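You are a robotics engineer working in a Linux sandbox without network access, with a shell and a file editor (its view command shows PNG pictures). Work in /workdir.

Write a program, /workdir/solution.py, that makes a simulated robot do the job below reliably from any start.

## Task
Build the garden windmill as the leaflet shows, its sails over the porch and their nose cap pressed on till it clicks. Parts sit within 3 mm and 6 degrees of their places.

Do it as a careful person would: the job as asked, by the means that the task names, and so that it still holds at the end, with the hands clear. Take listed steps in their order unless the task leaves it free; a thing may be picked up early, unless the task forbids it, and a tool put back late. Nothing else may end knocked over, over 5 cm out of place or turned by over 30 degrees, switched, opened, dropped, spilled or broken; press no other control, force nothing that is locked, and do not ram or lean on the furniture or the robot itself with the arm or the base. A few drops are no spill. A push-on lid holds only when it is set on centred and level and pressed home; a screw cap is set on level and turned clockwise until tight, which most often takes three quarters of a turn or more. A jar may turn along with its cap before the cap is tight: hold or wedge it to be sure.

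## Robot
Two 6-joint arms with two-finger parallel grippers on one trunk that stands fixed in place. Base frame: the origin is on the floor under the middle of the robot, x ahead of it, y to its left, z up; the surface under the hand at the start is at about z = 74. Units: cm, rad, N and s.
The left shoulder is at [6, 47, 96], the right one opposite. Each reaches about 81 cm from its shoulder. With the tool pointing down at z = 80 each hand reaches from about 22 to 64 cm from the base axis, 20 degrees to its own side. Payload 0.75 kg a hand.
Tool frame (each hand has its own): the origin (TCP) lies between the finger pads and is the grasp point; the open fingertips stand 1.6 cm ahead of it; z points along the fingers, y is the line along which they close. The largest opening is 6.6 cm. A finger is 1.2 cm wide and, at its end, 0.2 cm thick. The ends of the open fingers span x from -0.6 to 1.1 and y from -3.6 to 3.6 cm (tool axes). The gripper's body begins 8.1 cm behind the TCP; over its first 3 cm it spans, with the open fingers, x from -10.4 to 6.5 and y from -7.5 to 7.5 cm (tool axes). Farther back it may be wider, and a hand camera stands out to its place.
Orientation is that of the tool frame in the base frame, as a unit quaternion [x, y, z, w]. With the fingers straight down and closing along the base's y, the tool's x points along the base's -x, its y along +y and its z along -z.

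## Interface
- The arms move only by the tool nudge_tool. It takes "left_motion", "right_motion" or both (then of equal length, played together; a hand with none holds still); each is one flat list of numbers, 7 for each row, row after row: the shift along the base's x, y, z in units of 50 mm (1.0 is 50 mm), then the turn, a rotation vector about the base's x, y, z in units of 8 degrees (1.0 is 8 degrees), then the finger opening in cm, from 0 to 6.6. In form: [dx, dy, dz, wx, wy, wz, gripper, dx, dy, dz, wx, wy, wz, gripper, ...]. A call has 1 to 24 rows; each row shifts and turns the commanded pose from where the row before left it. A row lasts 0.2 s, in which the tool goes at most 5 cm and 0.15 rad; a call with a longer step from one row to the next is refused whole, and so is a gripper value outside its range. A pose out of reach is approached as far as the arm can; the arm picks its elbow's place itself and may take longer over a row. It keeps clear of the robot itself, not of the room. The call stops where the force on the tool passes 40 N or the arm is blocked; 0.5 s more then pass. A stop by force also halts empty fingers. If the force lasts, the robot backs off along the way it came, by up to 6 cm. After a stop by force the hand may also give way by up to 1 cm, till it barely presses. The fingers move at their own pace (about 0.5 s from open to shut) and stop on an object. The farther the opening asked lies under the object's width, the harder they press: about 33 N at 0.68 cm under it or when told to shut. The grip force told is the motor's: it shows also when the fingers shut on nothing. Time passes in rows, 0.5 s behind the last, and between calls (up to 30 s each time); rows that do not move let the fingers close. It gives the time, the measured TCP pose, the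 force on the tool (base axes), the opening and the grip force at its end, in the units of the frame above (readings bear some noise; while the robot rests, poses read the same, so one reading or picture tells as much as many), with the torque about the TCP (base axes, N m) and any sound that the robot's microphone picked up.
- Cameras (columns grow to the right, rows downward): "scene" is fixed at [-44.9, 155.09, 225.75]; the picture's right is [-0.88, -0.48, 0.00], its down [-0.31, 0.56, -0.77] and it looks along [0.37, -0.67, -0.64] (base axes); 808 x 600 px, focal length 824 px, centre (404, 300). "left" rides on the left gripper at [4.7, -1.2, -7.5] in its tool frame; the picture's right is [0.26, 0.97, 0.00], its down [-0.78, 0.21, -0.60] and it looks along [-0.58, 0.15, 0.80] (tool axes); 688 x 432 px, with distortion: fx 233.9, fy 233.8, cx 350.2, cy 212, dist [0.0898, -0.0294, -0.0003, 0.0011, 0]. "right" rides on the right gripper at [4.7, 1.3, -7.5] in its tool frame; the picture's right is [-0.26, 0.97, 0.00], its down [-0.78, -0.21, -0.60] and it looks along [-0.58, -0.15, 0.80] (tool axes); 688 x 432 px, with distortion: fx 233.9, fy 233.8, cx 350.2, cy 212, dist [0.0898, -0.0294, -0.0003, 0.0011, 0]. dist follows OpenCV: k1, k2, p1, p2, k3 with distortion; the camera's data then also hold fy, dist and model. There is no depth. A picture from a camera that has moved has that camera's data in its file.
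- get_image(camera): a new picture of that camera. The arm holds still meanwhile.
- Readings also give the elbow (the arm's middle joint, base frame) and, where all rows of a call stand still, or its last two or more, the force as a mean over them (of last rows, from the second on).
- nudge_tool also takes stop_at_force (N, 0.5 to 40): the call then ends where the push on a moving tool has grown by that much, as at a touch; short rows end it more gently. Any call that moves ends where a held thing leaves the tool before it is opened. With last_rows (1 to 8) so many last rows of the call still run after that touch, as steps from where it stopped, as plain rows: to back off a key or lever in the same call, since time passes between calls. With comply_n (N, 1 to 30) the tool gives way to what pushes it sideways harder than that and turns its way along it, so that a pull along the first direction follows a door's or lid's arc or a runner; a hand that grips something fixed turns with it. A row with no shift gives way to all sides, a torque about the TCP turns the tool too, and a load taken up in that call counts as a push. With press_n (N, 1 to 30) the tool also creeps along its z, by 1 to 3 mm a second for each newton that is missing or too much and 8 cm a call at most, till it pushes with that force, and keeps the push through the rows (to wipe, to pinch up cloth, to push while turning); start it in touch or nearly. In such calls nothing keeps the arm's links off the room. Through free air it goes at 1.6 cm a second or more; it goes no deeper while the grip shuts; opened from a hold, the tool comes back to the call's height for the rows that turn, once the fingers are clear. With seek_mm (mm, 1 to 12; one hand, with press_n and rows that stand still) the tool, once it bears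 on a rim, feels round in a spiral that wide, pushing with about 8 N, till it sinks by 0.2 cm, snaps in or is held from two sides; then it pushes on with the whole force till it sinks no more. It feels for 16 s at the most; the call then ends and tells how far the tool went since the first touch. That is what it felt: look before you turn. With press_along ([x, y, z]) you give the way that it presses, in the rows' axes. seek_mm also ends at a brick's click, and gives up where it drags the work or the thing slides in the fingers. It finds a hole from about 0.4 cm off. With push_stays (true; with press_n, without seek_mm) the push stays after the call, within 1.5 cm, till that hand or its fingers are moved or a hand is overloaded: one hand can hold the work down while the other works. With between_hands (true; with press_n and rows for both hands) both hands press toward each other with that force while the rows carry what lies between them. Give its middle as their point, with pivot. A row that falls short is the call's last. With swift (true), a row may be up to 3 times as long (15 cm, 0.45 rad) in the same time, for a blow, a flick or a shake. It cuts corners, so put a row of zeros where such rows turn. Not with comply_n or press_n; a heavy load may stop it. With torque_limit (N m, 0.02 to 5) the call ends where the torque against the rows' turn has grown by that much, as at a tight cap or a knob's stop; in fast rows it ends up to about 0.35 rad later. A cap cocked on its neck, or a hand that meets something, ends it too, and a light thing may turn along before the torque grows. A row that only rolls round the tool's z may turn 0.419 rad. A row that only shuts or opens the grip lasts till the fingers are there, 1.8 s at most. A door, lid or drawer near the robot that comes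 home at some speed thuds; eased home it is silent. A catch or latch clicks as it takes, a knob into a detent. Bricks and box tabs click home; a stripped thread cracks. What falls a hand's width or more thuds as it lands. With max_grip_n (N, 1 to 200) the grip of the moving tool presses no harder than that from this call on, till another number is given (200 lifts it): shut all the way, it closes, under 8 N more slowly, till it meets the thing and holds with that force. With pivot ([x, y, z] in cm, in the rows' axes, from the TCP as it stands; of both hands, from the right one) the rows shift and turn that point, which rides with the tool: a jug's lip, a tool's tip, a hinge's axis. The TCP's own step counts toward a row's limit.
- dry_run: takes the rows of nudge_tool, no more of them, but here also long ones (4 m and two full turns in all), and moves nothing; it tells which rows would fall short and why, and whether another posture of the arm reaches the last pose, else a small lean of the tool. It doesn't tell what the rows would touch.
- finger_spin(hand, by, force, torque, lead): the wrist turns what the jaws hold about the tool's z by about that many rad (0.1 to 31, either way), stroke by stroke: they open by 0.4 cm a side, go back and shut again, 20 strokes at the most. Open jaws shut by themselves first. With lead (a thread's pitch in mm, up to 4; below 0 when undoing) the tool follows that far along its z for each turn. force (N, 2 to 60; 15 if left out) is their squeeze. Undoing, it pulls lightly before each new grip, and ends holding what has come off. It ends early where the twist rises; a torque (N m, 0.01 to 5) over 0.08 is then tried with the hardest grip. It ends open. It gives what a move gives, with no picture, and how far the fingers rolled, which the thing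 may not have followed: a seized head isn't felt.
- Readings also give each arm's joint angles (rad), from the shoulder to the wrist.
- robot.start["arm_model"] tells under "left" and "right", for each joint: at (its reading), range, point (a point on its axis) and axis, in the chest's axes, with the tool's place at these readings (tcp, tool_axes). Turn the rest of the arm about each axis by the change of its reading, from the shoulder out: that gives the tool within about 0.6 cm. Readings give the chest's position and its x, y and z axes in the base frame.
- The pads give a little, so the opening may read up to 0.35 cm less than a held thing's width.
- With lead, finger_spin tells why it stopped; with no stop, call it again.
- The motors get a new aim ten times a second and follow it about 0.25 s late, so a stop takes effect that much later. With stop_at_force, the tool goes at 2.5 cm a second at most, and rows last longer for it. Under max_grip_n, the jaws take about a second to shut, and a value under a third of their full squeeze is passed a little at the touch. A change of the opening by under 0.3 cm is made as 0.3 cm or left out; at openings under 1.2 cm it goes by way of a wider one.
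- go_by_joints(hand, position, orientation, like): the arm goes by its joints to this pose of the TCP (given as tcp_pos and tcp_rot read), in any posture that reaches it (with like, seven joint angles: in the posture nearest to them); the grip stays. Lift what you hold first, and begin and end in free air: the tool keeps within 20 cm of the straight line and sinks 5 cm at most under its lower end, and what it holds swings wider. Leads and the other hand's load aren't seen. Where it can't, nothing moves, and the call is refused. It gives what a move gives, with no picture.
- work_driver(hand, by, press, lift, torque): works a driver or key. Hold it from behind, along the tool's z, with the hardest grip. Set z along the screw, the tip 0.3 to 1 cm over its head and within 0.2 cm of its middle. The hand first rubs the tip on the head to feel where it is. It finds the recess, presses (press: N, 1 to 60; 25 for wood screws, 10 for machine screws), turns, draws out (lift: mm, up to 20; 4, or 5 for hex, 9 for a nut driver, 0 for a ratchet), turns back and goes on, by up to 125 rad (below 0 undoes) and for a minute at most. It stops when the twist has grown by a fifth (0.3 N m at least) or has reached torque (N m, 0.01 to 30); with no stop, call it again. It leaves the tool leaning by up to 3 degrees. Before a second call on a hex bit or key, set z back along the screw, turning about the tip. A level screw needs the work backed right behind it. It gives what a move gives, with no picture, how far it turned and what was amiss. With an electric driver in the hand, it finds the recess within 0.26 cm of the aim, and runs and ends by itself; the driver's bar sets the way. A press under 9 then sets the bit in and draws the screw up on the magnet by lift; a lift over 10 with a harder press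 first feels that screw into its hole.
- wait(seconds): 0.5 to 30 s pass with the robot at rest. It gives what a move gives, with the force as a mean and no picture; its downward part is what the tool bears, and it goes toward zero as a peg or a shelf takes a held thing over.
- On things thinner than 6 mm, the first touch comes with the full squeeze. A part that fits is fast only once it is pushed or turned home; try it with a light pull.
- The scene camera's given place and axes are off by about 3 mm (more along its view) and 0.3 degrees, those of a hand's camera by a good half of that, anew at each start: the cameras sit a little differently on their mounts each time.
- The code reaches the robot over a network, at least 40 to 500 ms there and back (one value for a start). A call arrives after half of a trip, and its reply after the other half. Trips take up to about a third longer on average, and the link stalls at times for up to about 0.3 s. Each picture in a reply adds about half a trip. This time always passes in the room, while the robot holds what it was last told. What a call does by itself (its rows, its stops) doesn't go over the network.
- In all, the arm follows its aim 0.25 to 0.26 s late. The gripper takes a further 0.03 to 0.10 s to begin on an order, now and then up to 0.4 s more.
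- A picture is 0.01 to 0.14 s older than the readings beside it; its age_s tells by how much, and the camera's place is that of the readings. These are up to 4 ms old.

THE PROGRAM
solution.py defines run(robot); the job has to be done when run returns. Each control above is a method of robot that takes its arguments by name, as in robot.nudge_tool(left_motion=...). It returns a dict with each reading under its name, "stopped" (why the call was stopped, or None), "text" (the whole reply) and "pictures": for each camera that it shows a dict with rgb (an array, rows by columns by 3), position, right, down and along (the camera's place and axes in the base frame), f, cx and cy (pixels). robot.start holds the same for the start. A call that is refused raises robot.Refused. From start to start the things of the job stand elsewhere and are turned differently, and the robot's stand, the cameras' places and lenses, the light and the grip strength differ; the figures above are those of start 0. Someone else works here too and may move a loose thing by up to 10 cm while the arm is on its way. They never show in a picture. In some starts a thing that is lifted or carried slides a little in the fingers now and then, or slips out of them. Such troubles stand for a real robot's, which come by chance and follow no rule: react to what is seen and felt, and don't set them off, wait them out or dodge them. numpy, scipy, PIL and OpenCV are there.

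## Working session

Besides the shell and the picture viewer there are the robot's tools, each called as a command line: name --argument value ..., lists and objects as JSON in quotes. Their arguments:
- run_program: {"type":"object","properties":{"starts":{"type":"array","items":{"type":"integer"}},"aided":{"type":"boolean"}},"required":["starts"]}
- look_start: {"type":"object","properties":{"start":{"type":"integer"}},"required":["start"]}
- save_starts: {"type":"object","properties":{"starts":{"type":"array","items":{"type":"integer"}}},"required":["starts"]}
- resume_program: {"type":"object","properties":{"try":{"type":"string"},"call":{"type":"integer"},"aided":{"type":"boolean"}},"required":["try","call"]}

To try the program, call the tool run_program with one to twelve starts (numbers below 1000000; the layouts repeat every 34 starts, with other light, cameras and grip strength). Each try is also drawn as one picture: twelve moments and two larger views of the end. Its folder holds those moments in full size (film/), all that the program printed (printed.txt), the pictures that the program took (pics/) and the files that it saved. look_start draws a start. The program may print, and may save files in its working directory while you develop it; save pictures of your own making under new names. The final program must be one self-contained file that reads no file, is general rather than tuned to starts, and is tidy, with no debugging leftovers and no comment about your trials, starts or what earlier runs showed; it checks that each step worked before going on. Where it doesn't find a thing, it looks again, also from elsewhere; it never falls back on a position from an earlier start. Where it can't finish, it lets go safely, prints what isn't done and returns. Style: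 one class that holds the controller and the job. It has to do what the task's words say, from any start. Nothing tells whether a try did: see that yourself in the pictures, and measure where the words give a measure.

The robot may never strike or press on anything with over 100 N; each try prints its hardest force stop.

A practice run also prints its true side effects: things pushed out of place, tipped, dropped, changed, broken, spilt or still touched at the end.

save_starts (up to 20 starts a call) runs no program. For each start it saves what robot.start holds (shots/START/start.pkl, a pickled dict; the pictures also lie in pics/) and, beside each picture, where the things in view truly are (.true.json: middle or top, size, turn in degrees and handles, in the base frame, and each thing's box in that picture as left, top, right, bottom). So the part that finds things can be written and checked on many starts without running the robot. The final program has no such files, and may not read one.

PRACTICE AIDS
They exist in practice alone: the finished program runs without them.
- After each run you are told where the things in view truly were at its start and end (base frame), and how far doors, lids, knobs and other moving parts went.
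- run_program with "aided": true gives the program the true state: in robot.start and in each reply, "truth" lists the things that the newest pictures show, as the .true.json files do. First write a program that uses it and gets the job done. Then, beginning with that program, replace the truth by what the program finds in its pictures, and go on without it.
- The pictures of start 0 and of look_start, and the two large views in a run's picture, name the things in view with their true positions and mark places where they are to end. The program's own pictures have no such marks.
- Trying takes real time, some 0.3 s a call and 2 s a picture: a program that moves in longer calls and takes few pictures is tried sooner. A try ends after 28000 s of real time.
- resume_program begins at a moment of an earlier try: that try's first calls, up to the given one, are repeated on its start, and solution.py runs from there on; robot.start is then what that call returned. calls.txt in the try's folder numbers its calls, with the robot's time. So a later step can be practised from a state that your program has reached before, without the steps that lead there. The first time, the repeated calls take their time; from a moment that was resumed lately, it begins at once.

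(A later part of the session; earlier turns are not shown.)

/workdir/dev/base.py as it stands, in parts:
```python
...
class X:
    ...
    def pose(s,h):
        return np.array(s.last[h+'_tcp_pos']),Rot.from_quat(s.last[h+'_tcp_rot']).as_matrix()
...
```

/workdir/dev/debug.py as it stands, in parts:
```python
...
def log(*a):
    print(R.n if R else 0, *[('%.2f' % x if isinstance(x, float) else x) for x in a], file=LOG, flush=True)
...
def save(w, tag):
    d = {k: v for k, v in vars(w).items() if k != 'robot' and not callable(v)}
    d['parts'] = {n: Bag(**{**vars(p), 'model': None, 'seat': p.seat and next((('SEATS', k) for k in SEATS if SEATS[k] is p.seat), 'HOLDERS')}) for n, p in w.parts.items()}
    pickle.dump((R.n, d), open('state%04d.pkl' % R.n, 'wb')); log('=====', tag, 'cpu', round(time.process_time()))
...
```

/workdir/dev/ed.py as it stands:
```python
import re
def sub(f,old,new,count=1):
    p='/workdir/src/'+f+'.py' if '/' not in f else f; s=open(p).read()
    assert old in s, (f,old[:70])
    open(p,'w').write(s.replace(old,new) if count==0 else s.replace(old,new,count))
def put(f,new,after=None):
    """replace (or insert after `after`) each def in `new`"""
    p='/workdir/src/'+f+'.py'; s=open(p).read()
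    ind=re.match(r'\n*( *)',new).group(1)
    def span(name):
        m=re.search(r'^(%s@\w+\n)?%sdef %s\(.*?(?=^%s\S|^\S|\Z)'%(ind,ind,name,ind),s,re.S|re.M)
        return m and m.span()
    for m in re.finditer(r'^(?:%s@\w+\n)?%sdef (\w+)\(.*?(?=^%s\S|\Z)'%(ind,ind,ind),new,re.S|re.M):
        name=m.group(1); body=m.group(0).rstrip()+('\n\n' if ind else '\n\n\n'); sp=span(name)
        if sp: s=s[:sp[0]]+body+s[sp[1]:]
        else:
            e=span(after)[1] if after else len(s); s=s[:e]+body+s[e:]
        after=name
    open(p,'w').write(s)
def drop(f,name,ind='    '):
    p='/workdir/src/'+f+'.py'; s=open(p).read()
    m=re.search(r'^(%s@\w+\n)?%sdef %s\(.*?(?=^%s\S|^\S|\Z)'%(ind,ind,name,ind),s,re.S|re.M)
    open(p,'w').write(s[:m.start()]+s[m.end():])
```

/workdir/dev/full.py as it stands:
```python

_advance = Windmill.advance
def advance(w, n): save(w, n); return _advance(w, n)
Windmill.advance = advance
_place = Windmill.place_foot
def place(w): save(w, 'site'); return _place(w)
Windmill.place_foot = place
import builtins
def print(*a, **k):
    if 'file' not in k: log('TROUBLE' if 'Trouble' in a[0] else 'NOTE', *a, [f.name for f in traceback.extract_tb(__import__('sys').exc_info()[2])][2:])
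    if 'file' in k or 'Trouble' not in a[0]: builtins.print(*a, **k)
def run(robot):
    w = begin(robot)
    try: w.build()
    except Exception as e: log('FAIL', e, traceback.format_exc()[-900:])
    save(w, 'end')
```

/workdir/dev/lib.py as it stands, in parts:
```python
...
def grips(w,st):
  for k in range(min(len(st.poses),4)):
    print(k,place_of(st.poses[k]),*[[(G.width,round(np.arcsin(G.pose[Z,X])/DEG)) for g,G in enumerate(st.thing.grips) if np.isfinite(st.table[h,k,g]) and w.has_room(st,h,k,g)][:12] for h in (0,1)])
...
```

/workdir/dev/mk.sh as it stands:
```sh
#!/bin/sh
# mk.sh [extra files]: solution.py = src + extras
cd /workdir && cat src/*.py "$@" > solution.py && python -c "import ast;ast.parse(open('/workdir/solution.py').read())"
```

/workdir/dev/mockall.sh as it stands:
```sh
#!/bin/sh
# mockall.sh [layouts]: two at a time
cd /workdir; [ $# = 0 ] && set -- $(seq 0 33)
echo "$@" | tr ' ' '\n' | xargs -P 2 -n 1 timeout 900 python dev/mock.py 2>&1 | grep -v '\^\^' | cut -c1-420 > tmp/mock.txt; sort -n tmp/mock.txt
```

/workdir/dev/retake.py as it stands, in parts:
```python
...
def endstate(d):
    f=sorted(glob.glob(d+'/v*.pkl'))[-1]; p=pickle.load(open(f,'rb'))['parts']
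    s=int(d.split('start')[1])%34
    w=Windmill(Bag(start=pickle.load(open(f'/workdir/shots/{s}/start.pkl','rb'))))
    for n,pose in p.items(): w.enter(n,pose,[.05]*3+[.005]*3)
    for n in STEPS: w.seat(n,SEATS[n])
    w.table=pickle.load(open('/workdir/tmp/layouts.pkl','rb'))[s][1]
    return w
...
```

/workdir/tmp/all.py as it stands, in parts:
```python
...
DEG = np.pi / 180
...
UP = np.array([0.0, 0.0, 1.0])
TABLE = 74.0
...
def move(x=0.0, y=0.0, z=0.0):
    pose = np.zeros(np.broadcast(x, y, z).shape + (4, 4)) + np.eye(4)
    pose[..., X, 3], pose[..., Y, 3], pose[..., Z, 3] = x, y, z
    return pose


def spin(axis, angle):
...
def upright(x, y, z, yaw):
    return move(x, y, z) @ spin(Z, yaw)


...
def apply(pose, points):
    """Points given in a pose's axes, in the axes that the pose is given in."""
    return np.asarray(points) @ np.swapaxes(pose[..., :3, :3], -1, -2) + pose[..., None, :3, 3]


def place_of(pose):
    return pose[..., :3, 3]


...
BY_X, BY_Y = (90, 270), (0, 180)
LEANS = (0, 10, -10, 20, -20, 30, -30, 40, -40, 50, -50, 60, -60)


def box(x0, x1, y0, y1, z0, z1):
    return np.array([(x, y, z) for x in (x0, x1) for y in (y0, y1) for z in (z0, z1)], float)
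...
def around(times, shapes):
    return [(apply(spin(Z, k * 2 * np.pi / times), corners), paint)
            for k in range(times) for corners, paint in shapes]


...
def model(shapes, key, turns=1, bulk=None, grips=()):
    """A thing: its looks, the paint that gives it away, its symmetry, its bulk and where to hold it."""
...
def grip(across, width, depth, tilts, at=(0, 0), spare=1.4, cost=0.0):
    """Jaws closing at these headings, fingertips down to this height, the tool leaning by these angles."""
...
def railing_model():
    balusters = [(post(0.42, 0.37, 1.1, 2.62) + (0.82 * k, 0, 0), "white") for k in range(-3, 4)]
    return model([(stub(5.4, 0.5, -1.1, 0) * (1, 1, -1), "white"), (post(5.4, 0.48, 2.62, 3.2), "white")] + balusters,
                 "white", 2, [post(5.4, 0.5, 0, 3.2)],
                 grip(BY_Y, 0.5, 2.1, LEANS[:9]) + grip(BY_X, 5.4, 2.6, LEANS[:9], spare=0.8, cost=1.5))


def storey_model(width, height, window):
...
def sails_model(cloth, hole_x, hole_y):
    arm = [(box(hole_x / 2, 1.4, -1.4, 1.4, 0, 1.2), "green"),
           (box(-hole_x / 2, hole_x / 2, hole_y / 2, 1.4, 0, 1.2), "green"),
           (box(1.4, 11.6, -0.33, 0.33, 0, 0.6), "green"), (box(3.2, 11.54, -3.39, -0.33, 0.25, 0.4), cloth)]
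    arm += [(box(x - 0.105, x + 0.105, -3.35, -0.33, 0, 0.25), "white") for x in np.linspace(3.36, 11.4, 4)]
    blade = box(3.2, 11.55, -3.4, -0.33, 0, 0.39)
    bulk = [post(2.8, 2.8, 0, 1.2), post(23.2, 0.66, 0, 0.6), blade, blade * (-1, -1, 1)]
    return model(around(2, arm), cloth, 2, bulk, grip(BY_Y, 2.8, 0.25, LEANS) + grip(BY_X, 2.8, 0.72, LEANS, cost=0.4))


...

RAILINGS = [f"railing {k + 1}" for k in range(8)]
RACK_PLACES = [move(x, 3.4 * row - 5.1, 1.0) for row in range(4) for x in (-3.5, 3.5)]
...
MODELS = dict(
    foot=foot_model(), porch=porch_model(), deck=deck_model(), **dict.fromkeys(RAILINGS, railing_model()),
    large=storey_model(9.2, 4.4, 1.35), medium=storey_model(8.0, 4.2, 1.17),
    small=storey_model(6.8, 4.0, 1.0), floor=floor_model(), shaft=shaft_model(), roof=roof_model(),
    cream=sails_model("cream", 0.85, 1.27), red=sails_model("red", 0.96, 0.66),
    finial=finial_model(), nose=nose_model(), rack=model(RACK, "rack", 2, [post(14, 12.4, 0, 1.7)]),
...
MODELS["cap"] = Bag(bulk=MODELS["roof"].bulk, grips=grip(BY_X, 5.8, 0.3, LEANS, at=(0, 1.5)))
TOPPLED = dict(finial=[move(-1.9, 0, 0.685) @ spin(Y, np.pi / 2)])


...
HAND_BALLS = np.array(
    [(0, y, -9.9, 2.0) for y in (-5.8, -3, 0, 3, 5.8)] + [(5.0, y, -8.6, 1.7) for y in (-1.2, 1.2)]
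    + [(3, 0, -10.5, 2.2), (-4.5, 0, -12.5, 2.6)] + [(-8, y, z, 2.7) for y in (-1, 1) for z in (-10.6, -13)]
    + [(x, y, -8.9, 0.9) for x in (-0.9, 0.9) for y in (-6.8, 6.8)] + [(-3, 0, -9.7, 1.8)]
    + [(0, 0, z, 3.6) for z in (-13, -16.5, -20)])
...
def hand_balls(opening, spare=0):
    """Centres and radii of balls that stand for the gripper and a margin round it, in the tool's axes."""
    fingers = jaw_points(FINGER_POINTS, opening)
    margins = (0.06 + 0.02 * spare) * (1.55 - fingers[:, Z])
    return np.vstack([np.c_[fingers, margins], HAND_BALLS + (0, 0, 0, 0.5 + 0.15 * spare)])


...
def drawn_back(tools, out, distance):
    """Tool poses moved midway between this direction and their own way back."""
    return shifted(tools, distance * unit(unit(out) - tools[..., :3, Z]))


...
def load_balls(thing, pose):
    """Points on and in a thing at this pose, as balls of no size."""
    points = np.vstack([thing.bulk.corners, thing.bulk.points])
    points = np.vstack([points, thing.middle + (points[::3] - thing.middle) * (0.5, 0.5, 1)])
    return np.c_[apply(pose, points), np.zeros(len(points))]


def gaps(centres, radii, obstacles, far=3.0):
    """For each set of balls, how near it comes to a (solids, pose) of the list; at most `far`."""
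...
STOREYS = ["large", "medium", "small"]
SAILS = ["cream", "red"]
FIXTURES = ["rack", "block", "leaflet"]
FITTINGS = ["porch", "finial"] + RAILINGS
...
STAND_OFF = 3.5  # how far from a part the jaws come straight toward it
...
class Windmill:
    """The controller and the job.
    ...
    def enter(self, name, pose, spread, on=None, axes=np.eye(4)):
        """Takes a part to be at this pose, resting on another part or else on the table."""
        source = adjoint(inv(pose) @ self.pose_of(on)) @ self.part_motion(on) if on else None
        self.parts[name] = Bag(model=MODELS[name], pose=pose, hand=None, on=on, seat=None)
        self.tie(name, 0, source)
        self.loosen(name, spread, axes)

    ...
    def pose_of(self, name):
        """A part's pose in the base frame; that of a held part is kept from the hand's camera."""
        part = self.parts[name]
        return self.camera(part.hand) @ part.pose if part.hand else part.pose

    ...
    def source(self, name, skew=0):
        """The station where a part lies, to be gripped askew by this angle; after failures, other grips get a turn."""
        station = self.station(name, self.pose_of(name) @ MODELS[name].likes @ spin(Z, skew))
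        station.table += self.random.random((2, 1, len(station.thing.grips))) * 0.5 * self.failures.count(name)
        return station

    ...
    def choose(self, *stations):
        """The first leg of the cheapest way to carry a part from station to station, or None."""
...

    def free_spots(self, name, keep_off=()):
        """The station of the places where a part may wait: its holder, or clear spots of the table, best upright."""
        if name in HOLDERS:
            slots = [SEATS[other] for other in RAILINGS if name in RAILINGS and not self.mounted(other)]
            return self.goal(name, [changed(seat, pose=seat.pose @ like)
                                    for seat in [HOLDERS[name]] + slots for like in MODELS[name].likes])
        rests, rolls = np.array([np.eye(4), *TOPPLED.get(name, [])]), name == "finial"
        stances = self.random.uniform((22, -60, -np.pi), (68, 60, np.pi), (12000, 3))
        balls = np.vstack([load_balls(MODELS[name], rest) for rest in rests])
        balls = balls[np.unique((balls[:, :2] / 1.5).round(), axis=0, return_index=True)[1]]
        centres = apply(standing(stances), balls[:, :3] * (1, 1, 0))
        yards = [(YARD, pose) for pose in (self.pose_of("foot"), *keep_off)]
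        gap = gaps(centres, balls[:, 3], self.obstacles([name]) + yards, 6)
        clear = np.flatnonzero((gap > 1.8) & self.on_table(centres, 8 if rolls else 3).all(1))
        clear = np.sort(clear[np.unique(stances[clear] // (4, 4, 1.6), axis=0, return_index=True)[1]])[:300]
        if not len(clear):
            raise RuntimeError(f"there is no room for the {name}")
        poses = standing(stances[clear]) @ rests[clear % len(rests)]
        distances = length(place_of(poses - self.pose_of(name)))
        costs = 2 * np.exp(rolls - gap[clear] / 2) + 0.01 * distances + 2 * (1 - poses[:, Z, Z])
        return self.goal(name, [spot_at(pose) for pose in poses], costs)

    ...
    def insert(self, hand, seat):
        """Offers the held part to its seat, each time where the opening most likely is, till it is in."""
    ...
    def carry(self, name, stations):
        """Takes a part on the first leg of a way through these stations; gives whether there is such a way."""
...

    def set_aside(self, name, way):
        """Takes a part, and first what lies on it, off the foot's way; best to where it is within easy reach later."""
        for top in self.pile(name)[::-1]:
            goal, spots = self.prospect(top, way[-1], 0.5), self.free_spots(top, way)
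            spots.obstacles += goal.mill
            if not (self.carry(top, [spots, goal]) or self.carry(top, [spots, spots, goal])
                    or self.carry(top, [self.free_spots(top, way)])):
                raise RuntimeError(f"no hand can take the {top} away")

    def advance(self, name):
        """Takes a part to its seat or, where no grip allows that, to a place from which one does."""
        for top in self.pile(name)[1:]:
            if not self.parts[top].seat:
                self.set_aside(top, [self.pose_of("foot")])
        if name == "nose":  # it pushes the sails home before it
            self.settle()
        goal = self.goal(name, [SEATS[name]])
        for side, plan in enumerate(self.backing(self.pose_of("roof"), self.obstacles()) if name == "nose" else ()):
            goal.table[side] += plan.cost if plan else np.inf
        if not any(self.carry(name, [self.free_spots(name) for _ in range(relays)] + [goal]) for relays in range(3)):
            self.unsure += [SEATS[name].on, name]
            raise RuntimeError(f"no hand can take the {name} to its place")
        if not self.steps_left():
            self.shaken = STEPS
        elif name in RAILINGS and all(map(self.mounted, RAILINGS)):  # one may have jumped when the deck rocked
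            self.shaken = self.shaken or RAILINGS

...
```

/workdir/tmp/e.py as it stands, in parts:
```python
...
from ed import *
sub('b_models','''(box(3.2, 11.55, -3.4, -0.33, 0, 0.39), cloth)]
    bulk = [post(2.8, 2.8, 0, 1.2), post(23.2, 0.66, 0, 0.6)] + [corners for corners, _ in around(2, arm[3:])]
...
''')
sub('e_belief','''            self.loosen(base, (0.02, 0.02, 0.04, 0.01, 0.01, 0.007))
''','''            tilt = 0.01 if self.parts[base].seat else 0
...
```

```bash
cd /workdir && cat > tmp/e1.py <<'EOF'
import sys; sys.path.insert(0,'dev')
from ed import *
sub('b_models','''    return model(around(2, arm), cloth, 2, bulk, grip(BY_Y, 2.8, 0.25, LEANS) + grip(BY_X, 2.8, 0.72, LEANS, cost=0.4))
''','''    from_behind = grip(BY_X, 2.8, 0.22, (127, -127, 132, -132, 137, -137), at=(0, 1.1))
    return model(around(2, arm), cloth, 2, bulk,
                 grip(BY_Y, 2.8, 0.25, LEANS) + grip(BY_X, 2.8, 0.72, LEANS, cost=0.4) + from_behind)
''')
sub('b_models','''TOPPLED = dict(finial=[move(-1.9, 0, 0.685) @ spin(Y, np.pi / 2)])
''','''TOPPLED = dict.fromkeys(SAILS, [move(z=1.2) @ spin(X, np.pi)])
TOPPLED["finial"] = [move(-1.9, 0, 0.685) @ spin(Y, np.pi / 2)]
ON_EDGE = move(0, -1, 3.3) @ spin(X, 66 * DEG)  # sails that are let go like this sink on their back
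''')
sub('e_belief','''SAILS = ["cream", "red"]
''','')
sub('b_models','''RAILINGS = [f"railing''','''SAILS = ["cream", "red"]
RAILINGS = [f"railing''')
sub('g_plan','''    def free_spots(self, name, keep_off=()):''','''    def free_spots(self, name, keep_off=(), rest=np.eye(4)):''')
sub('g_plan','''        rests, rolls = np.array([np.eye(4), *TOPPLED.get(name, [])]), name == "finial"
''','''        rolls = name == "finial"
        rests = np.array([rest, *TOPPLED[name]] if rolls else [rest])
''')
sub('g_plan','''load_balls(MODELS[name], rest) for rest in rests])''','''load_balls(MODELS[name], pose) for pose in (np.eye(4), *rests)])''')
sub('h_job','''        if name == "nose":  # it pushes the sails home before it
''','''        if name in SAILS and self.pose_of(name)[Z, Z] < -0.5:
            return self.turn_over(name)
        if name == "nose":  # it pushes the sails home before it
''')
put('h_job','''    def turn_over(self, name):
        """Brings sails that lie face down on their back."""
        if not self.carry(name, [self.free_spots(name, rest=ON_EDGE)]):
            raise RuntimeError(f"no hand can turn the {name} over")
        self.unsure.append(name)
''',after='set_aside')
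sub('b_models','''                 grip(BY_Y, 0.5, 2.1, LEANS[:9]) + grip(BY_X, 5.4, 2.6, LEANS[:9], spare=0.8, cost=1.5))
''','''                 grip(BY_Y, 0.5, 2.1, LEANS[:9]) + grip(BY_X, 5.4, 2.6, LEANS[:9], spare=0.8, cost=1.5)
                 + grip(BY_Y, 0.5, 2.4, FLAT, cost=20) + grip(BY_X, 5.4, 2.4, FLAT, spare=0.8, cost=21.5))
''')
sub('b_models','''60, -60)

''','''60, -60)
FLAT = (50, -50, 60, -60, 70, -70, 80, -80)

''')
EOF
python tmp/e1.py && git diff --stat 2>/dev/null; diff -r tmp/src055 src | head -80
cat > dev/flipplan.py <<'EOF'
"""can a face-down sail at a random free place be turned over"""
exec(open('/workdir/dev/retake.py').read().split("if __name__")[0])
rng=np.random.default_rng(1); n=ok=0
for d in sorted(glob.glob('/workdir/runs/05[345]_start*'))[:int(sys.argv[1])]:
    w=endstate(d)
    for m in ('nose','finial'): del w.parts[m]
    w.enter('red',upright(40,0,TABLE,0),[.05]*6)
    spots=w.free_spots('red'); r=''
    good=[k for k in rng.permutation(len(spots.poses)) if np.isfinite(spots.table[:,k]).any() and abs(spots.poses[k][1,3])<42][:6]
    for k in good:
        w.enter('red',spots.poses[k]@TOPPLED['red'][0],[.05]*6)
        st=w.free_spots('red',rest=ON_EDGE)
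        plan=next(filter(None,(w.choose(w.source('red',s*DEG),st) for s in (0,12,-12,22,-22,32,-32))),None); n+=1; ok+=bool(plan)
        r+=' %s%s'%(place_of(spots.poses[k])[:2].round().astype(int),'%d'%(np.arccos(-plan.grip.pose[Z,Z])/DEG*np.sign(plan.grip.pose[Z,X])) if plan else 'NO')
    print(d[-12:],r,flush=True)
print(ok,n)
EOF
time python dev/flipplan.py 12
```

```text
diff -r tmp/src055/b_models.py src/b_models.py
13a14
> FLAT = (50, -50, 60, -60, 70, -70, 80, -80)
145c146,147
<                  grip(BY_Y, 0.5, 2.1, LEANS[:9]) + grip(BY_X, 5.4, 2.6, LEANS[:9], spare=0.8, cost=1.5))
---
>                  grip(BY_Y, 0.5, 2.1, LEANS[:9]) + grip(BY_X, 5.4, 2.6, LEANS[:9], spare=0.8, cost=1.5)
>                  + grip(BY_Y, 0.5, 2.4, FLAT, cost=20) + grip(BY_X, 5.4, 2.4, FLAT, spare=0.8, cost=21.5))
188c190,192
<     return model(around(2, arm), cloth, 2, bulk, grip(BY_Y, 2.8, 0.25, LEANS) + grip(BY_X, 2.8, 0.72, LEANS, cost=0.4))
---
>     from_behind = grip(BY_X, 2.8, 0.22, (127, -127, 132, -132, 137, -137), at=(0, 1.1))
>     return model(around(2, arm), cloth, 2, bulk,
>                  grip(BY_Y, 2.8, 0.25, LEANS) + grip(BY_X, 2.8, 0.72, LEANS, cost=0.4) + from_behind)
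203a208
> SAILS = ["cream", "red"]
221c226,228
< TOPPLED = dict(finial=[move(-1.9, 0, 0.685) @ spin(Y, np.pi / 2)])
---
> TOPPLED = dict.fromkeys(SAILS, [move(z=1.2) @ spin(X, np.pi)])
> TOPPLED["finial"] = [move(-1.9, 0, 0.685) @ spin(Y, np.pi / 2)]
> ON_EDGE = move(0, -1, 3.3) @ spin(X, 66 * DEG)  # sails that are let go like this sink on their back
diff -r tmp/src055/e_belief.py src/e_belief.py
21d20
< SAILS = ["cream", "red"]
diff -r tmp/src055/g_plan.py src/g_plan.py
202c202
<     def free_spots(self, name, keep_off=()):
---
>     def free_spots(self, name, keep_off=(), rest=np.eye(4)):
208c208,209
<         rests, rolls = np.array([np.eye(4), *TOPPLED.get(name, [])]), name == "finial"
---
>         rolls = name == "finial"
>         rests = np.array([rest, *TOPPLED[name]] if rolls else [rest])
210c211
<         balls = np.vstack([load_balls(MODELS[name], rest) for rest in rests])
---
>         balls = np.vstack([load_balls(MODELS[name], pose) for pose in (np.eye(4), *rests)])
diff -r tmp/src055/h_job.py src/h_job.py
421a422,427
>     def turn_over(self, name):
>         """Brings sails that lie face down on their back."""
>         if not self.carry(name, [self.free_spots(name, rest=ON_EDGE)]):
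>             raise RuntimeError(f"no hand can turn the {name} over")
>         self.unsure.append(name)
> 
426a433,434
>         if name in SAILS and self.pose_of(name)[Z, Z] < -0.5:
>             return self.turn_over(name)
053_start181  [ 64 -17]NO [62 37]NO [ 41 -36]NO [ 60 -10]NO [ 49 -24]NO [ 63 -33]NO
053_start182  [ 66 -35]NO [ 68 -22]NO [ 59 -25]NO [54 -6]NO [59  7]NO [ 65 -18]NO
053_start183  [ 54 -21]NO [60 31]NO [46 41]NO [42 33]NO [ 54 -17]NO [ 37 -30]NO
053_start184  [52 37]NO [66 41]NO [ 55 -17]NO [60 32]NO [61 -9]NO [61 -8]NO
053_start185  [ 40 -36]NO [ 30 -20]NO [52 39]NO [ 66 -38]NO [ 48 -14]NO [63 -8]NO
053_start186  [54 12]NO [57 33]NO [61 -2]NO [52 39]NO [59 13]NO [ 56 -40]NO
053_start187  [ 60 -30]NO [ 48 -19]NO [ 58 -18]NO [ 47 -33]NO [ 53 -22]NO [43 29]NO
053_start188  [60 31]NO [ 54 -25]NO [54 22]NO [54 39]NO [41 37]NO [35 37]NO
053_start189  [49 42]NO [ 63 -33]NO [ 42 -11]NO [ 62 -30]NO [ 50 -12]NO [ 68 -19]NO
053_start190  [ 59 -25]NO [ 58 -25]NO [ 59 -31]NO [ 54 -25]NO [ 60 -30]NO [ 60 -30]NO
053_start191  [ 60 -39]NO [64 24]NO [ 57 -16]NO [54 10]NO [49 41]NO [62 37]NO
053_start192  [ 55 -39]NO [68 18]NO [63 14]NO [ 47 -33]NO [ 58 -42]NO [60 31]NO
0 72
real	0m39.661s
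user	0m38.291s
sys	0m1.236s
```

```bash
cd /workdir && cat > tmp/t1.py <<'EOF'
exec(open('/workdir/dev/lib.py').read())
m=MODELS['red']
def room(g,rest,opening=None):
    b=hand_balls(opening or g.opening); out=[]
    T=rest@g.pose
    tools=drawn_back(T,UP,np.array([0,.4,1])[:,None]*STAND_OFF)
    c=apply(tools,b[:,:3]); nb=len(HAND_BALLS)
    return (c[0,:-nb,2]-b[:-nb,3]).min(),(c[0,-nb:,2]-b[-nb:,3]).min(),gaps(c,b[:,3],[(m.bulk,rest)]).min()
for y,d in ((1.1,.22),(1.15,.15),(1.25,.2)):
  for g in grip(BY_X,2.8,d,(122,-122,127,-127,132,-132,137,-137),at=(0,y)):
    if g.pose[Y,3]>y: print(y,round(np.arccos(-g.pose[Z,Z])/DEG*np.sign(g.pose[Z,X])),np.array(room(g,TOPPLED['red'][0])),np.array(room(g,ON_EDGE)))
EOF
python tmp/t1.py
```

```text
1.1 122 [ 0.11 -0.17 -0.09] [ 3.92  0.96 -0.09]
1.1 127 [ 0.17  0.82 -0.09] [ 3.9  -0.32 -0.09]
1.1 132 [0.22 1.78 0.  ] [ 3.89 -1.59  0.  ]
1.1 137 [0.28 2.73 0.19] [ 3.23 -2.84  0.19]
1.1 -122 [ 0.13 -3.33  0.09] [3.9  4.   0.09]
1.1 -127 [ 0.18 -2.02 -0.09] [ 3.88  3.04 -0.09]
1.1 -132 [ 0.24 -0.7  -0.09] [ 3.87  2.07 -0.09]
1.1 -137 [ 0.3  0.6 -0. ] [ 3.76  1.1  -0.  ]
1.15 122 [ 0.18 -0.1  -0.09] [ 3.94  0.98 -0.09]
1.15 127 [ 0.24  0.89 -0.09] [ 3.92 -0.3  -0.09]
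1.15 132 [0.29 1.85 0.07] [ 3.9  -1.57  0.07]
1.15 137 [0.35 2.8  0.19] [ 3.25 -2.82  0.19]
1.15 -122 [ 0.2  -3.26  0.02] [3.92 4.01 0.02]
1.15 -127 [ 0.25 -1.95 -0.09] [ 3.9   3.05 -0.09]
1.15 -132 [ 0.31 -0.63 -0.09] [ 3.88  2.09 -0.09]
1.15 -137 [0.37 0.67 0.07] [3.78 1.12 0.07]
1.25 122 [ 0.13 -0.15 -0.09] [ 4.05  1.09 -0.09]
1.25 127 [ 0.19  0.84 -0.09] [ 4.03 -0.19 -0.09]
1.25 132 [0.24 1.8  0.02] [ 4.01 -1.46  0.02]
1.25 137 [0.3  2.75 0.19] [ 3.36 -2.71  0.19]
1.25 -122 [ 0.15 -3.31  0.07] [4.03 4.13 0.07]
1.25 -127 [ 0.2  -2.   -0.02] [ 4.01  3.16 -0.02]
1.25 -132 [ 0.26 -0.68 -0.04] [ 4.    2.2  -0.04]
1.25 -137 [0.32 0.62 0.02] [3.89 1.23 0.02]
```

```bash
cd /workdir && sed -i 's/for y,d in .*/for y,d,sp in ((1.15,.2,1.0),(1.15,.2,.8),(1.15,.1,1.0)):/; s/(122,-122,127,-127,132,-132,137,-137),at=(0,y))/(125,127,-136,-140),at=(0,y),spare=sp)/' tmp/t1.py && python tmp/t1.py
```

```text
1.15 125 [0.16 0.44 0.11] [3.95 0.23 0.11]
1.15 127 [0.19 0.84 0.11] [ 3.94 -0.28  0.11]
1.15 -136 [0.31 0.36 0.11] [3.89 1.33 0.11]
1.15 -140 [0.36 1.39 0.16] [3.45 0.56 0.16]
1.15 125 [0.16 0.44 0.21] [3.95 0.23 0.21]
1.15 127 [0.19 0.84 0.2 ] [ 3.94 -0.28  0.2 ]
1.15 -136 [0.31 0.36 0.21] [3.89 1.33 0.21]
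1.15 -140 [0.36 1.39 0.21] [3.45 0.56 0.21]
1.15 125 [0.26 0.54 0.11] [3.9  0.19 0.11]
1.15 127 [0.29 0.94 0.11] [ 3.9  -0.32  0.11]
1.15 -136 [0.41 0.46 0.11] [3.85 1.29 0.11]
1.15 -140 [0.46 1.49 0.23] [3.41 0.52 0.23]
```

```bash
cd /workdir && python - <<'EOF'
import sys; sys.path.insert(0,'dev')
from ed import *
sub('b_models','grip(BY_X, 2.8, 0.22, (127, -127, 132, -132, 137, -137), at=(0, 1.1))','grip(BY_X, 2.8, 0.2, (125, -137), at=(0, 1.15), spare=0.9)')
EOF
python - <<'EOF'
exec(open('/workdir/dev/lib.py').read())
for g in MODELS['red'].grips[-4:]: print(place_of(g.pose), g.pose[Z,X], g.cost)
EOF
time python dev/flipplan.py 12
```

```text
[ 0.    1.94 -0.61] 0.8191520442889918 0.0
[-0.    0.   -0.32] -0.6819983600624985 0.04386490844928597
[-0.    0.36 -0.61] 0.8191520442889918 0.0
[ 0.    2.3  -0.32] -0.6819983600624985 0.04386490844928597
053_start181  [ 64 -17]125 [62 37]125 [ 41 -36]125 [ 60 -10]125 [ 49 -24]-137 [ 63 -33]-137
053_start182  [ 66 -35]-137 [ 68 -22]125 [ 59 -25]-137 [54 -6]NO [59  7]NO [ 65 -18]125
053_start183  [ 54 -21]125 [60 31]125 [46 41]125 [42 33]125 [ 54 -17]125 [ 37 -30]-137
053_start184  [52 37]125 [66 41]125 [ 55 -17]NO [60 32]125 [61 -9]125 [61 -8]NO
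053_start185  [ 40 -36]-137 [ 30 -20]-137 [52 39]-137 [ 66 -38]125 [ 48 -14]-137 [63 -8]125
053_start186  [54 12]125 [57 33]125 [61 -2]125 [52 39]-137 [59 13]125 [ 56 -40]125
053_start187  [ 60 -30]125 [ 48 -19]125 [ 58 -18]-137 [ 47 -33]-137 [ 53 -22]125 [43 29]-137
053_start188  [60 31]125 [ 54 -25]125 [54 22]125 [54 39]-137 [41 37]125 [35 37]-137
053_start189  [49 42]-137 [ 63 -33]-137 [ 42 -11]125 [ 62 -30]125 [ 50 -12]125 [ 68 -19]NO
053_start190  [ 59 -25]125 [ 58 -25]-137 [ 59 -31]-137 [ 54 -25]125 [ 60 -30]125 [ 60 -30]125
053_start191  [ 60 -39]125 [64 24]125 [ 57 -16]NO [54 10]125 [49 41]-137 [62 37]125
053_start192  [ 55 -39]125 [68 18]NO [63 14]NO [ 47 -33]-137 [ 58 -42]125 [60 31]125
64 72
real	0m25.098s
user	0m23.905s
sys	0m1.039s
```

```bash
cd /workdir && cat > dev/flip.py <<'EOF'

JOBS = ['red', 'cream', 'red', 'cream']; FL = Bag(done=False)
def flip_advance(w, _):
    n = JOBS[0]; save(w, n); log('FACE', n, w.pose_of(n)[Z, Z], place_of(w.pose_of(n)))
    if not FL.done:
        FL.done = True
        if not any(w.carry(n, [w.free_spots(n, rest=move(0, 1, z) @ spin(X, 112 * DEG))]) for z in (3.6, 4.4, 5.2)): log('NOFLIP')
        w.unsure.append(n)
    elif w.pose_of(n)[Z, Z] < -0.5: _advance(w, n)
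    else: JOBS.pop(0); FL.done = False
Windmill.advance = flip_advance
Windmill.steps_left = lambda w: JOBS[:1]
Windmill.place_foot = lambda w: setattr(w, 'sited', True)
PATIENCE = 10
EOF
dev/mk.sh dev/debug.py dev/full.py dev/flip.py && dev/mockall.sh 1 2; grep -v "look\|hover\|lower" runs/mock_start1/log.txt | cut -c1-150 | head -30
```

```text
1 calls 38 3s carries 1 slides 0 missing ['cream', 'red', 'nose', 'finial'] ["29 TROUBLE Trouble with the red: 'Robot' object has no attribute 'get_image'. ['search_near', 'snap', 'snap', 'f']", "31 TROUBLE Trouble with the red: 'Robot' object has no attribute 'get_image'. ['search_near', 'snap', 'snap', 'f']"] 10
2 calls 40 2s carries 1 slides 0 missing ['cream', 'red', 'nose', 'finial'] ["30 TROUBLE Trouble with the red: 'Robot' object has no attribute 'get_image'. ['search_near', 'snap', 'snap', 'f']", "32 TROUBLE Trouble with the red: 'Robot' object has no attribute 'get_image'. ['search_near', 'snap', 'snap', 'f']"] 10
0 ===== red cpu 1
0 FACE red 1.00 [ 69.12 -26.25  74.  ]
0 plan red to None skew 0.00 right 5.31 2.80 0.64
9 at grip [-0.01 -0.    0.    0.   -0.    0.  ]
12 held 2.70 [ 0.01  0.   -0.   -0.    0.   -0.  ]
26 left red True [-0.  0. -0.  0.  0.  0.]
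29 TROUBLE Trouble with the red: 'Robot' object has no attribute 'get_image'. ['search_near', 'snap', 'snap', 'f']
31 TROUBLE Trouble with the red: 'Robot' object has no attribute 'get_image'. ['search_near', 'snap', 'snap', 'f']
33 TROUBLE Trouble with the red: 'Robot' object has no attribute 'get_image'. ['search_near', 'snap', 'snap', 'f']
35 TROUBLE Trouble with the red: 'Robot' object has no attribute 'get_image'. ['search_near', 'snap', 'snap', 'f']
37 TROUBLE Trouble with the red: 'Robot' object has no attribute 'get_image'. ['search_near', 'snap', 'snap', 'f']
39 TROUBLE Trouble with the red: 'Robot' object has no attribute 'get_image'. ['search_near', 'snap', 'snap', 'f']
41 TROUBLE Trouble with the red: 'Robot' object has no attribute 'get_image'. ['search_near', 'snap', 'snap', 'f']
43 TROUBLE Trouble with the red: 'Robot' object has no attribute 'get_image'. ['search_near', 'snap', 'snap', 'f']
45 TROUBLE Trouble with the red: 'Robot' object has no attribute 'get_image'. ['search_near', 'snap', 'snap', 'f']
47 TROUBLE Trouble with the red: 'Robot' object has no attribute 'get_image'. ['search_near', 'snap', 'snap', 'f']
48 NOTE Not done: porch, deck, railing 1, railing 2, railing 3, railing 4, railing 5, railing 6, railing 7, railing 8, large, medium, small, floor, sh
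48 ===== end cpu 4
```

run_program --starts '[206,205,208,209,211,213]'

```text
start 206: the program ran to its end; ended at 546 s after 252 calls; force stops 0; side effects: none; picture: runs/056_start206/film.png
truly, at the start (base frame, cm): windmill foot middle [53.0, 3.9, 77.6], turned -81.0 degrees; porch middle [40.9, -3.8, 75.9], turned 76.0 degrees; stage deck middle [51.9, 24.1, 75.6], turned -89.0 degrees; white railing middle [24.6, 16.9, 76.6], turned -66.0 degrees; white railing middle [27.4, 10.5, 76.6], turned -66.0 degrees; white railing middle [27.7, 18.3, 76.6], turned -66.0 degrees; white railing middle [30.5, 11.9, 76.6], turned -66.0 degrees; white railing middle [30.8, 19.7, 76.6], turned -66.0 degrees; white railing middle [33.6, 13.3, 76.6], turned -66.0 degrees; white railing middle [33.9, 21.0, 76.6], turned -66.0 degrees; white railing middle [36.7, 14.7, 76.6], turned -66.0 degrees; large thatched storey middle [55.6, 42.6, 76.9], turned 83.0 degrees; medium thatched storey middle [35.0, 46.6, 76.8], turned 22.0 degrees; small thatched storey middle [24.9, 40.5, 76.7], turned 53.0 degrees; green cap floor middle [33.1, -6.9, 75.3], turned -77.0 degrees; windshaft middle [48.6, -36.7, 80.0], turned -74.0 degrees
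truly, at the end (base frame, cm): windmill foot middle [53.0, 3.9, 77.6], turned -81.0 degrees; porch middle [40.9, -3.8, 75.9], turned 76.0 degrees; stage deck middle [51.9, 24.1, 75.6], turned -89.0 degrees; white railing middle [24.6, 16.9, 76.6], turned -66.0 degrees; white railing middle [27.4, 10.5, 76.6], turned -66.0 degrees; white railing middle [27.7, 18.3, 76.6], turned -66.0 degrees; white railing middle [30.5, 11.9, 76.6], turned -66.0 degrees; white railing middle [30.8, 19.7, 76.6], turned -66.0 degrees; white railing middle [33.6, 13.3, 76.6], turned -66.0 degrees; white railing middle [33.9, 21.0, 76.6], turned -66.0 degrees; white railing middle [36.7, 14.7, 76.6], turned -66.0 degrees; large thatched storey middle [55.6, 42.6, 76.9], turned 83.0 degrees; medium thatched storey middle [35.0, 46.6, 76.8], turned 22.0 degrees; small thatched storey middle [24.9, 40.5, 76.7], turned 53.0 degrees; green cap floor middle [33.1, -6.9, 75.3], turned -77.0 degrees; windshaft middle [48.6, -36.7, 80.0], turned -74.0 degrees
Not done: porch, deck, railing 1, railing 2, railing 3, railing 4, railing 5, railing 6, railing 7, railing 8, large, medium, small, floor, shaft, roof, cream, red, nose, finial.

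start 205: the program ran to its end; ended at 481 s after 216 calls; force stops 0; side effects: none; picture: runs/056_start205/film.png
truly, at the start (base frame, cm): windmill foot middle [55.8, 0.1, 77.6], turned 19.0 degrees; porch middle [30.0, 15.6, 75.9], turned -60.0 degrees; stage deck middle [51.9, 18.2, 75.6], turned -78.0 degrees; white railing middle [27.3, 7.6, 76.6], turned -74.0 degrees; white railing middle [29.2, 0.9, 76.6], turned -74.0 degrees; white railing middle [30.5, 8.5, 76.6], turned -74.0 degrees; white railing middle [32.5, 1.8, 76.6], turned -74.0 degrees; white railing middle [33.8, 9.5, 76.6], turned -74.0 degrees; white railing middle [35.7, 2.8, 76.6], turned -74.0 degrees; white railing middle [37.1, 10.4, 76.6], turned -74.0 degrees; white railing middle [39.0, 3.7, 76.6], turned -74.0 degrees; large thatched storey middle [65.1, 34.3, 76.9], turned -14.0 degrees; medium thatched storey middle [36.1, 39.5, 76.8], turned -1.0 degrees; small thatched storey middle [24.9, 34.8, 76.7], turned 41.0 degrees; green cap floor middle [37.3, -17.3, 75.3], turned 94.0 degrees; windshaft middle [46.5, -43.3, 80.0], turned -86.0 degrees
truly, at the end (base frame, cm): windmill foot middle [55.8, 0.1, 77.6], turned 19.0 degrees; porch middle [30.0, 15.6, 75.9], turned -60.0 degrees; stage deck middle [51.9, 18.2, 75.6], turned -78.0 degrees; white railing middle [27.3, 7.6, 76.6], turned -74.0 degrees; white railing middle [29.2, 0.9, 76.6], turned -74.0 degrees; white railing middle [30.5, 8.5, 76.6], turned -74.0 degrees; white railing middle [32.5, 1.8, 76.6], turned -74.0 degrees; white railing middle [33.8, 9.5, 76.6], turned -74.0 degrees; white railing middle [35.7, 2.8, 76.6], turned -74.0 degrees; white railing middle [37.1,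 10.4, 76.6], turned -74.0 degrees; white railing middle [39.0, 3.7, 76.6], turned -74.0 degrees; large thatched storey middle [65.1, 34.3, 76.9], turned -14.0 degrees; medium thatched storey middle [36.1, 39.5, 76.8], turned -1.0 degrees; small thatched storey middle [24.9, 34.8, 76.7], turned 41.0 degrees; green cap floor middle [37.3, -17.3, 75.3], turned 94.0 degrees; windshaft middle [46.5, -43.3, 80.0], turned -86.0 degrees
Not done: porch, deck, railing 1, railing 2, railing 3, railing 4, railing 5, railing 6, railing 7, railing 8, large, medium, small, floor, shaft, roof, cream, red, nose, finial.

start 208: the program ran to its end; ended at 524 s after 255 calls; force stops 0; side effects: none; picture: runs/056_start208/film.png
truly, at the start (base frame, cm): windmill foot middle [59.8, -7.4, 77.6], turned 88.0 degrees; porch middle [35.1, 0.2, 75.9], turned 92.0 degrees; stage deck middle [55.8, 14.4, 75.6], turned -103.0 degrees; white railing middle [31.5, 22.7, 76.6], turned -86.0 degrees; white railing middle [32.0, 15.7, 76.6], turned -86.0 degrees; white railing middle [34.9, 22.9, 76.6], turned -86.0 degrees; white railing middle [35.4, 15.9, 76.6], turned -86.0 degrees; white railing middle [38.3, 23.2, 76.6], turned -86.0 degrees; white railing middle [38.8, 16.2, 76.6], turned -86.0 degrees; white railing middle [41.7, 23.4, 76.6], turned -86.0 degrees; white railing middle [42.2, 16.4, 76.6], turned -86.0 degrees; large thatched storey middle [64.4, 32.1, 76.9], turned -13.0 degrees; medium thatched storey middle [44.4, 34.5, 76.8], turned -49.0 degrees; small thatched storey middle [35.6, 47.2, 76.7], turned -157.0 degrees; green cap floor middle [32.9, -18.5, 75.3], turned -101.0 degrees; windshaft middle [30.7, -41.4, 80.0], turned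 -106.0 degrees
truly, at the end (base frame, cm): windmill foot middle [59.8, -7.4, 77.6], turned 88.0 degrees; porch middle [35.1, 0.2, 75.9], turned 92.0 degrees; stage deck middle [55.8, 14.4, 75.6], turned -103.0 degrees; white railing middle [31.5, 22.7, 76.6], turned -86.0 degrees; white railing middle [32.0, 15.7, 76.6], turned -86.0 degrees; white railing middle [34.9, 22.9, 76.6], turned -86.0 degrees; white railing middle [35.4, 15.9, 76.6], turned -86.0 degrees; white railing middle [38.8, 16.2, 76.6], turned -86.0 degrees; white railing middle [42.2, 16.4, 76.6], turned -86.0 degrees; large thatched storey middle [64.4, 32.1, 76.9], turned -13.0 degrees; medium thatched storey middle [44.4, 34.5, 76.8], turned -49.0 degrees; small thatched storey middle [35.6, 47.2, 76.7], turned -157.0 degrees; green cap floor middle [32.9, -18.5, 75.3], turned -101.0 degrees; windshaft middle [30.7, -41.4, 80.0], turned -106.0 degrees; cap roof middle [38.8, -49.5, 76.0], turned -96.0 degrees; cream sail pair middle [57.2, -55.2, 74.6], turned -48.0 degrees
Not done: porch, deck, railing 1, railing 2, railing 3, railing 4, railing 5, railing 6, railing 7, railing 8, large, medium, small, floor, shaft, roof, cream, red, nose, finial.

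start 209: the program ran to its end; ended at 483 s after 259 calls; force stops 0; side effects: none; picture: runs/056_start209/film.png
truly, at the start (base frame, cm): windmill foot middle [53.1, 3.6, 77.6], turned -103.0 degrees; porch middle [33.9, 33.1, 75.9], turned -146.0 degrees; stage deck middle [52.4, 28.1, 75.6], turned 16.0 degrees; white railing middle [30.3, 24.8, 76.6], turned -86.0 degrees; white railing middle [30.9, 17.8, 76.6], turned -86.0 degrees; white railing middle [33.7, 25.0, 76.6], turned -86.0 degrees; white railing middle [34.3, 18.0, 76.6], turned -86.0 degrees; white railing middle [37.1, 25.3, 76.6], turned -86.0 degrees; white railing middle [37.7, 18.3, 76.6], turned -86.0 degrees; white railing middle [40.5, 25.5, 76.6], turned -86.0 degrees; white railing middle [41.0, 18.6, 76.6], turned -86.0 degrees; large thatched storey middle [42.2, 45.1, 76.9], turned 3.0 degrees; medium thatched storey middle [26.2, 49.5, 76.8], turned -59.0 degrees; small thatched storey middle [23.7, 33.8, 76.7], turned -98.0 degrees; green cap floor middle [37.7, -2.7, 75.3], turned -171.0 degrees; windshaft middle [41.9, -42.1, 80.0], turned -102.0 degrees
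truly, at the end (base frame, cm): windmill foot middle [53.1, 3.6, 77.6], turned -103.0 degrees; porch middle [33.9, 33.1, 75.9], turned -146.0 degrees; stage deck middle [52.4, 28.1, 75.6], turned 16.0 degrees; white railing middle [30.3, 24.8, 76.6], turned -86.0 degrees; white railing middle [30.9, 17.8, 76.6], turned -86.0 degrees; white railing middle [33.7, 25.0, 76.6], turned -86.0 degrees; white railing middle [34.3, 18.0, 76.6], turned -86.0 degrees; white railing middle [37.1, 25.3, 76.6], turned -86.0 degrees; white railing middle [37.7, 18.3, 76.6], turned -86.0 degrees; white railing middle [40.5, 25.5, 76.6], turned -86.0 degrees; white railing middle [41.0, 18.6, 76.6], turned -86.0 degrees; large thatched storey middle [42.2, 45.1, 76.9], turned 3.0 degrees; medium thatched storey middle [26.2, 49.5, 76.8], turned -59.0 degrees; small thatched storey middle [23.7, 33.8, 76.7], turned -98.0 degrees; green cap floor middle [37.7, -2.7, 75.3], turned -171.0 degrees; windshaft middle [41.9, -42.1, 80.0], turned -102.0 degrees
Not done: porch, deck, railing 1, railing 2, railing 3, railing 4, railing 5, railing 6, railing 7, railing 8, large, medium, small, floor, shaft, roof, cream, red, nose, finial.

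start 211: the program ran to its end; ended at 510 s after 210 calls; force stops 0; side effects: none; picture: runs/056_start211/film.png
truly, at the start (base frame, cm): windmill foot middle [48.5, 3.7, 77.6], turned -75.0 degrees; porch middle [24.2, 0.1, 75.9], turned 155.0 degrees; stage deck middle [46.7, 28.3, 75.6], turned -4.0 degrees; white railing middle [23.5, 31.2, 76.6], turned -96.0 degrees; white railing middle [22.8, 24.2, 76.6], turned -96.0 degrees; white railing middle [26.9, 30.8, 76.6], turned -96.0 degrees; white railing middle [26.2, 23.8, 76.6], turned -96.0 degrees; white railing middle [30.3, 30.4, 76.6], turned -96.0 degrees; white railing middle [29.5, 23.4, 76.6], turned -96.0 degrees; white railing middle [33.7, 30.0, 76.6], turned -96.0 degrees; white railing middle [32.9, 23.1, 76.6], turned -96.0 degrees; large thatched storey middle [58.3, 53.3, 76.9], turned -148.0 degrees; medium thatched storey middle [41.4, 44.1, 76.8], turned -83.0 degrees; small thatched storey middle [29.7, 48.0, 76.7], turned 121.0 degrees; green cap floor middle [33.7, -6.3, 75.3], turned -136.0 degrees; windshaft middle [34.1, -40.0, 80.0], turned -113.0 degrees
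truly, at the end (base frame, cm): windmill foot middle [48.5, 3.7, 77.6], turned -75.0 degrees; porch middle [24.2, 0.1, 75.9], turned 155.0 degrees; stage deck middle [46.7, 28.3, 75.6], turned -4.0 degrees; white railing middle [23.5, 31.2, 76.6], turned -96.0 degrees; white railing middle [22.8, 24.2, 76.6], turned -96.0 degrees; white railing middle [26.9, 30.8, 76.6], turned -96.0 degrees; white railing middle [26.2, 23.8, 76.6], turned -96.0 degrees; white railing middle [30.3, 30.4, 76.6], turned -96.0 degrees; white railing middle [29.5, 23.4, 76.6], turned -96.0 degrees; white railing middle [33.7, 30.0, 76.6], turned -96.0 degrees; white railing middle [32.9, 23.1, 76.6], turned -96.0 degrees; large thatched storey middle [58.3, 53.3, 76.9], turned -148.0 degrees; medium thatched storey middle [41.4, 44.1, 76.8], turned -83.0 degrees; small thatched storey middle [29.7, 48.0, 76.7], turned 121.0 degrees; green cap floor middle [33.7, -6.3, 75.3], turned -136.0 degrees; cap roof middle [28.9, -21.7, 76.0], turned -164.0 degrees
Not done: porch, deck, railing 1, railing 2, railing 3, railing 4, railing 5, railing 6, railing 7, railing 8, large, medium, small, floor, shaft, roof, cream, red, nose, finial.

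start 213: the program ran to its end; ended at 134 s after 56 calls; force stops 0; side effects: none; picture: runs/056_start213/film.png
truly, at the start (base frame, cm): windmill foot middle [42.4, 3.2, 77.6], turned -158.0 degrees; porch middle [36.1, -28.7, 75.9], turned -169.0 degrees; stage deck middle [45.5, 23.1, 75.6], turned -76.0 degrees; white railing middle [23.4, 21.3, 76.6], turned -83.0 degrees; white railing middle [24.2, 14.3, 76.6], turned -83.0 degrees; white railing middle [26.8, 21.7, 76.6], turned -83.0 degrees; white railing middle [27.6, 14.7, 76.6], turned -83.0 degrees; white railing middle [30.2, 22.1, 76.6], turned -83.0 degrees; white railing middle [31.0, 15.1, 76.6], turned -83.0 degrees; white railing middle [33.5, 22.5, 76.6], turned -83.0 degrees; white railing middle [34.3, 15.5, 76.6], turned -83.0 degrees; large thatched storey middle [28.3, 50.9, 76.9], turned -70.0 degrees; medium thatched storey middle [45.1, 44.8, 76.8], turned -112.0 degrees; small thatched storey middle [29.2, 34.7, 76.7], turned 59.0 degrees; green cap floor middle [65.6, -22.1, 75.3], turned -137.0 degrees; windshaft middle [41.0, -37.1, 80.0], turned -89.0 degrees
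truly, at the end (base frame, cm): windmill foot middle [42.4, 3.2, 77.6], turned -158.0 degrees; stage deck middle [45.5, 23.1, 75.6], turned -76.0 degrees; white railing middle [23.4, 21.3, 76.6], turned -83.0 degrees; white railing middle [24.2, 14.3, 76.6], turned -83.0 degrees; white railing middle [26.8, 21.7, 76.6], turned -83.0 degrees; white railing middle [27.6, 14.7, 76.6], turned -83.0 degrees; white railing middle [30.2, 22.1, 76.6], turned -83.0 degrees; white railing middle [31.0, 15.1, 76.6], turned -83.0 degrees; white railing middle [33.5, 22.5, 76.6], turned -83.0 degrees; white railing middle [34.3, 15.5, 76.6], turned -83.0 degrees; large thatched storey middle [28.3, 50.9, 76.9], turned -70.0 degrees; medium thatched storey middle [45.1, 44.8, 76.8], turned -112.0 degrees; small thatched storey middle [29.2, 34.7, 76.7], turned 59.0 degrees; green cap floor middle [65.6, -22.1, 75.3], turned -137.0 degrees; windshaft middle [41.0, -37.1, 80.0], turned -89.0 degrees; cap roof middle [45.3, -52.4, 76.0], turned -52.0 degrees
Not done: porch, deck, railing 1, railing 2, railing 3, railing 4, railing 5, railing 6, railing 7, railing 8, large, medium, small, floor, shaft, roof, cream, red, nose, finial.
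```

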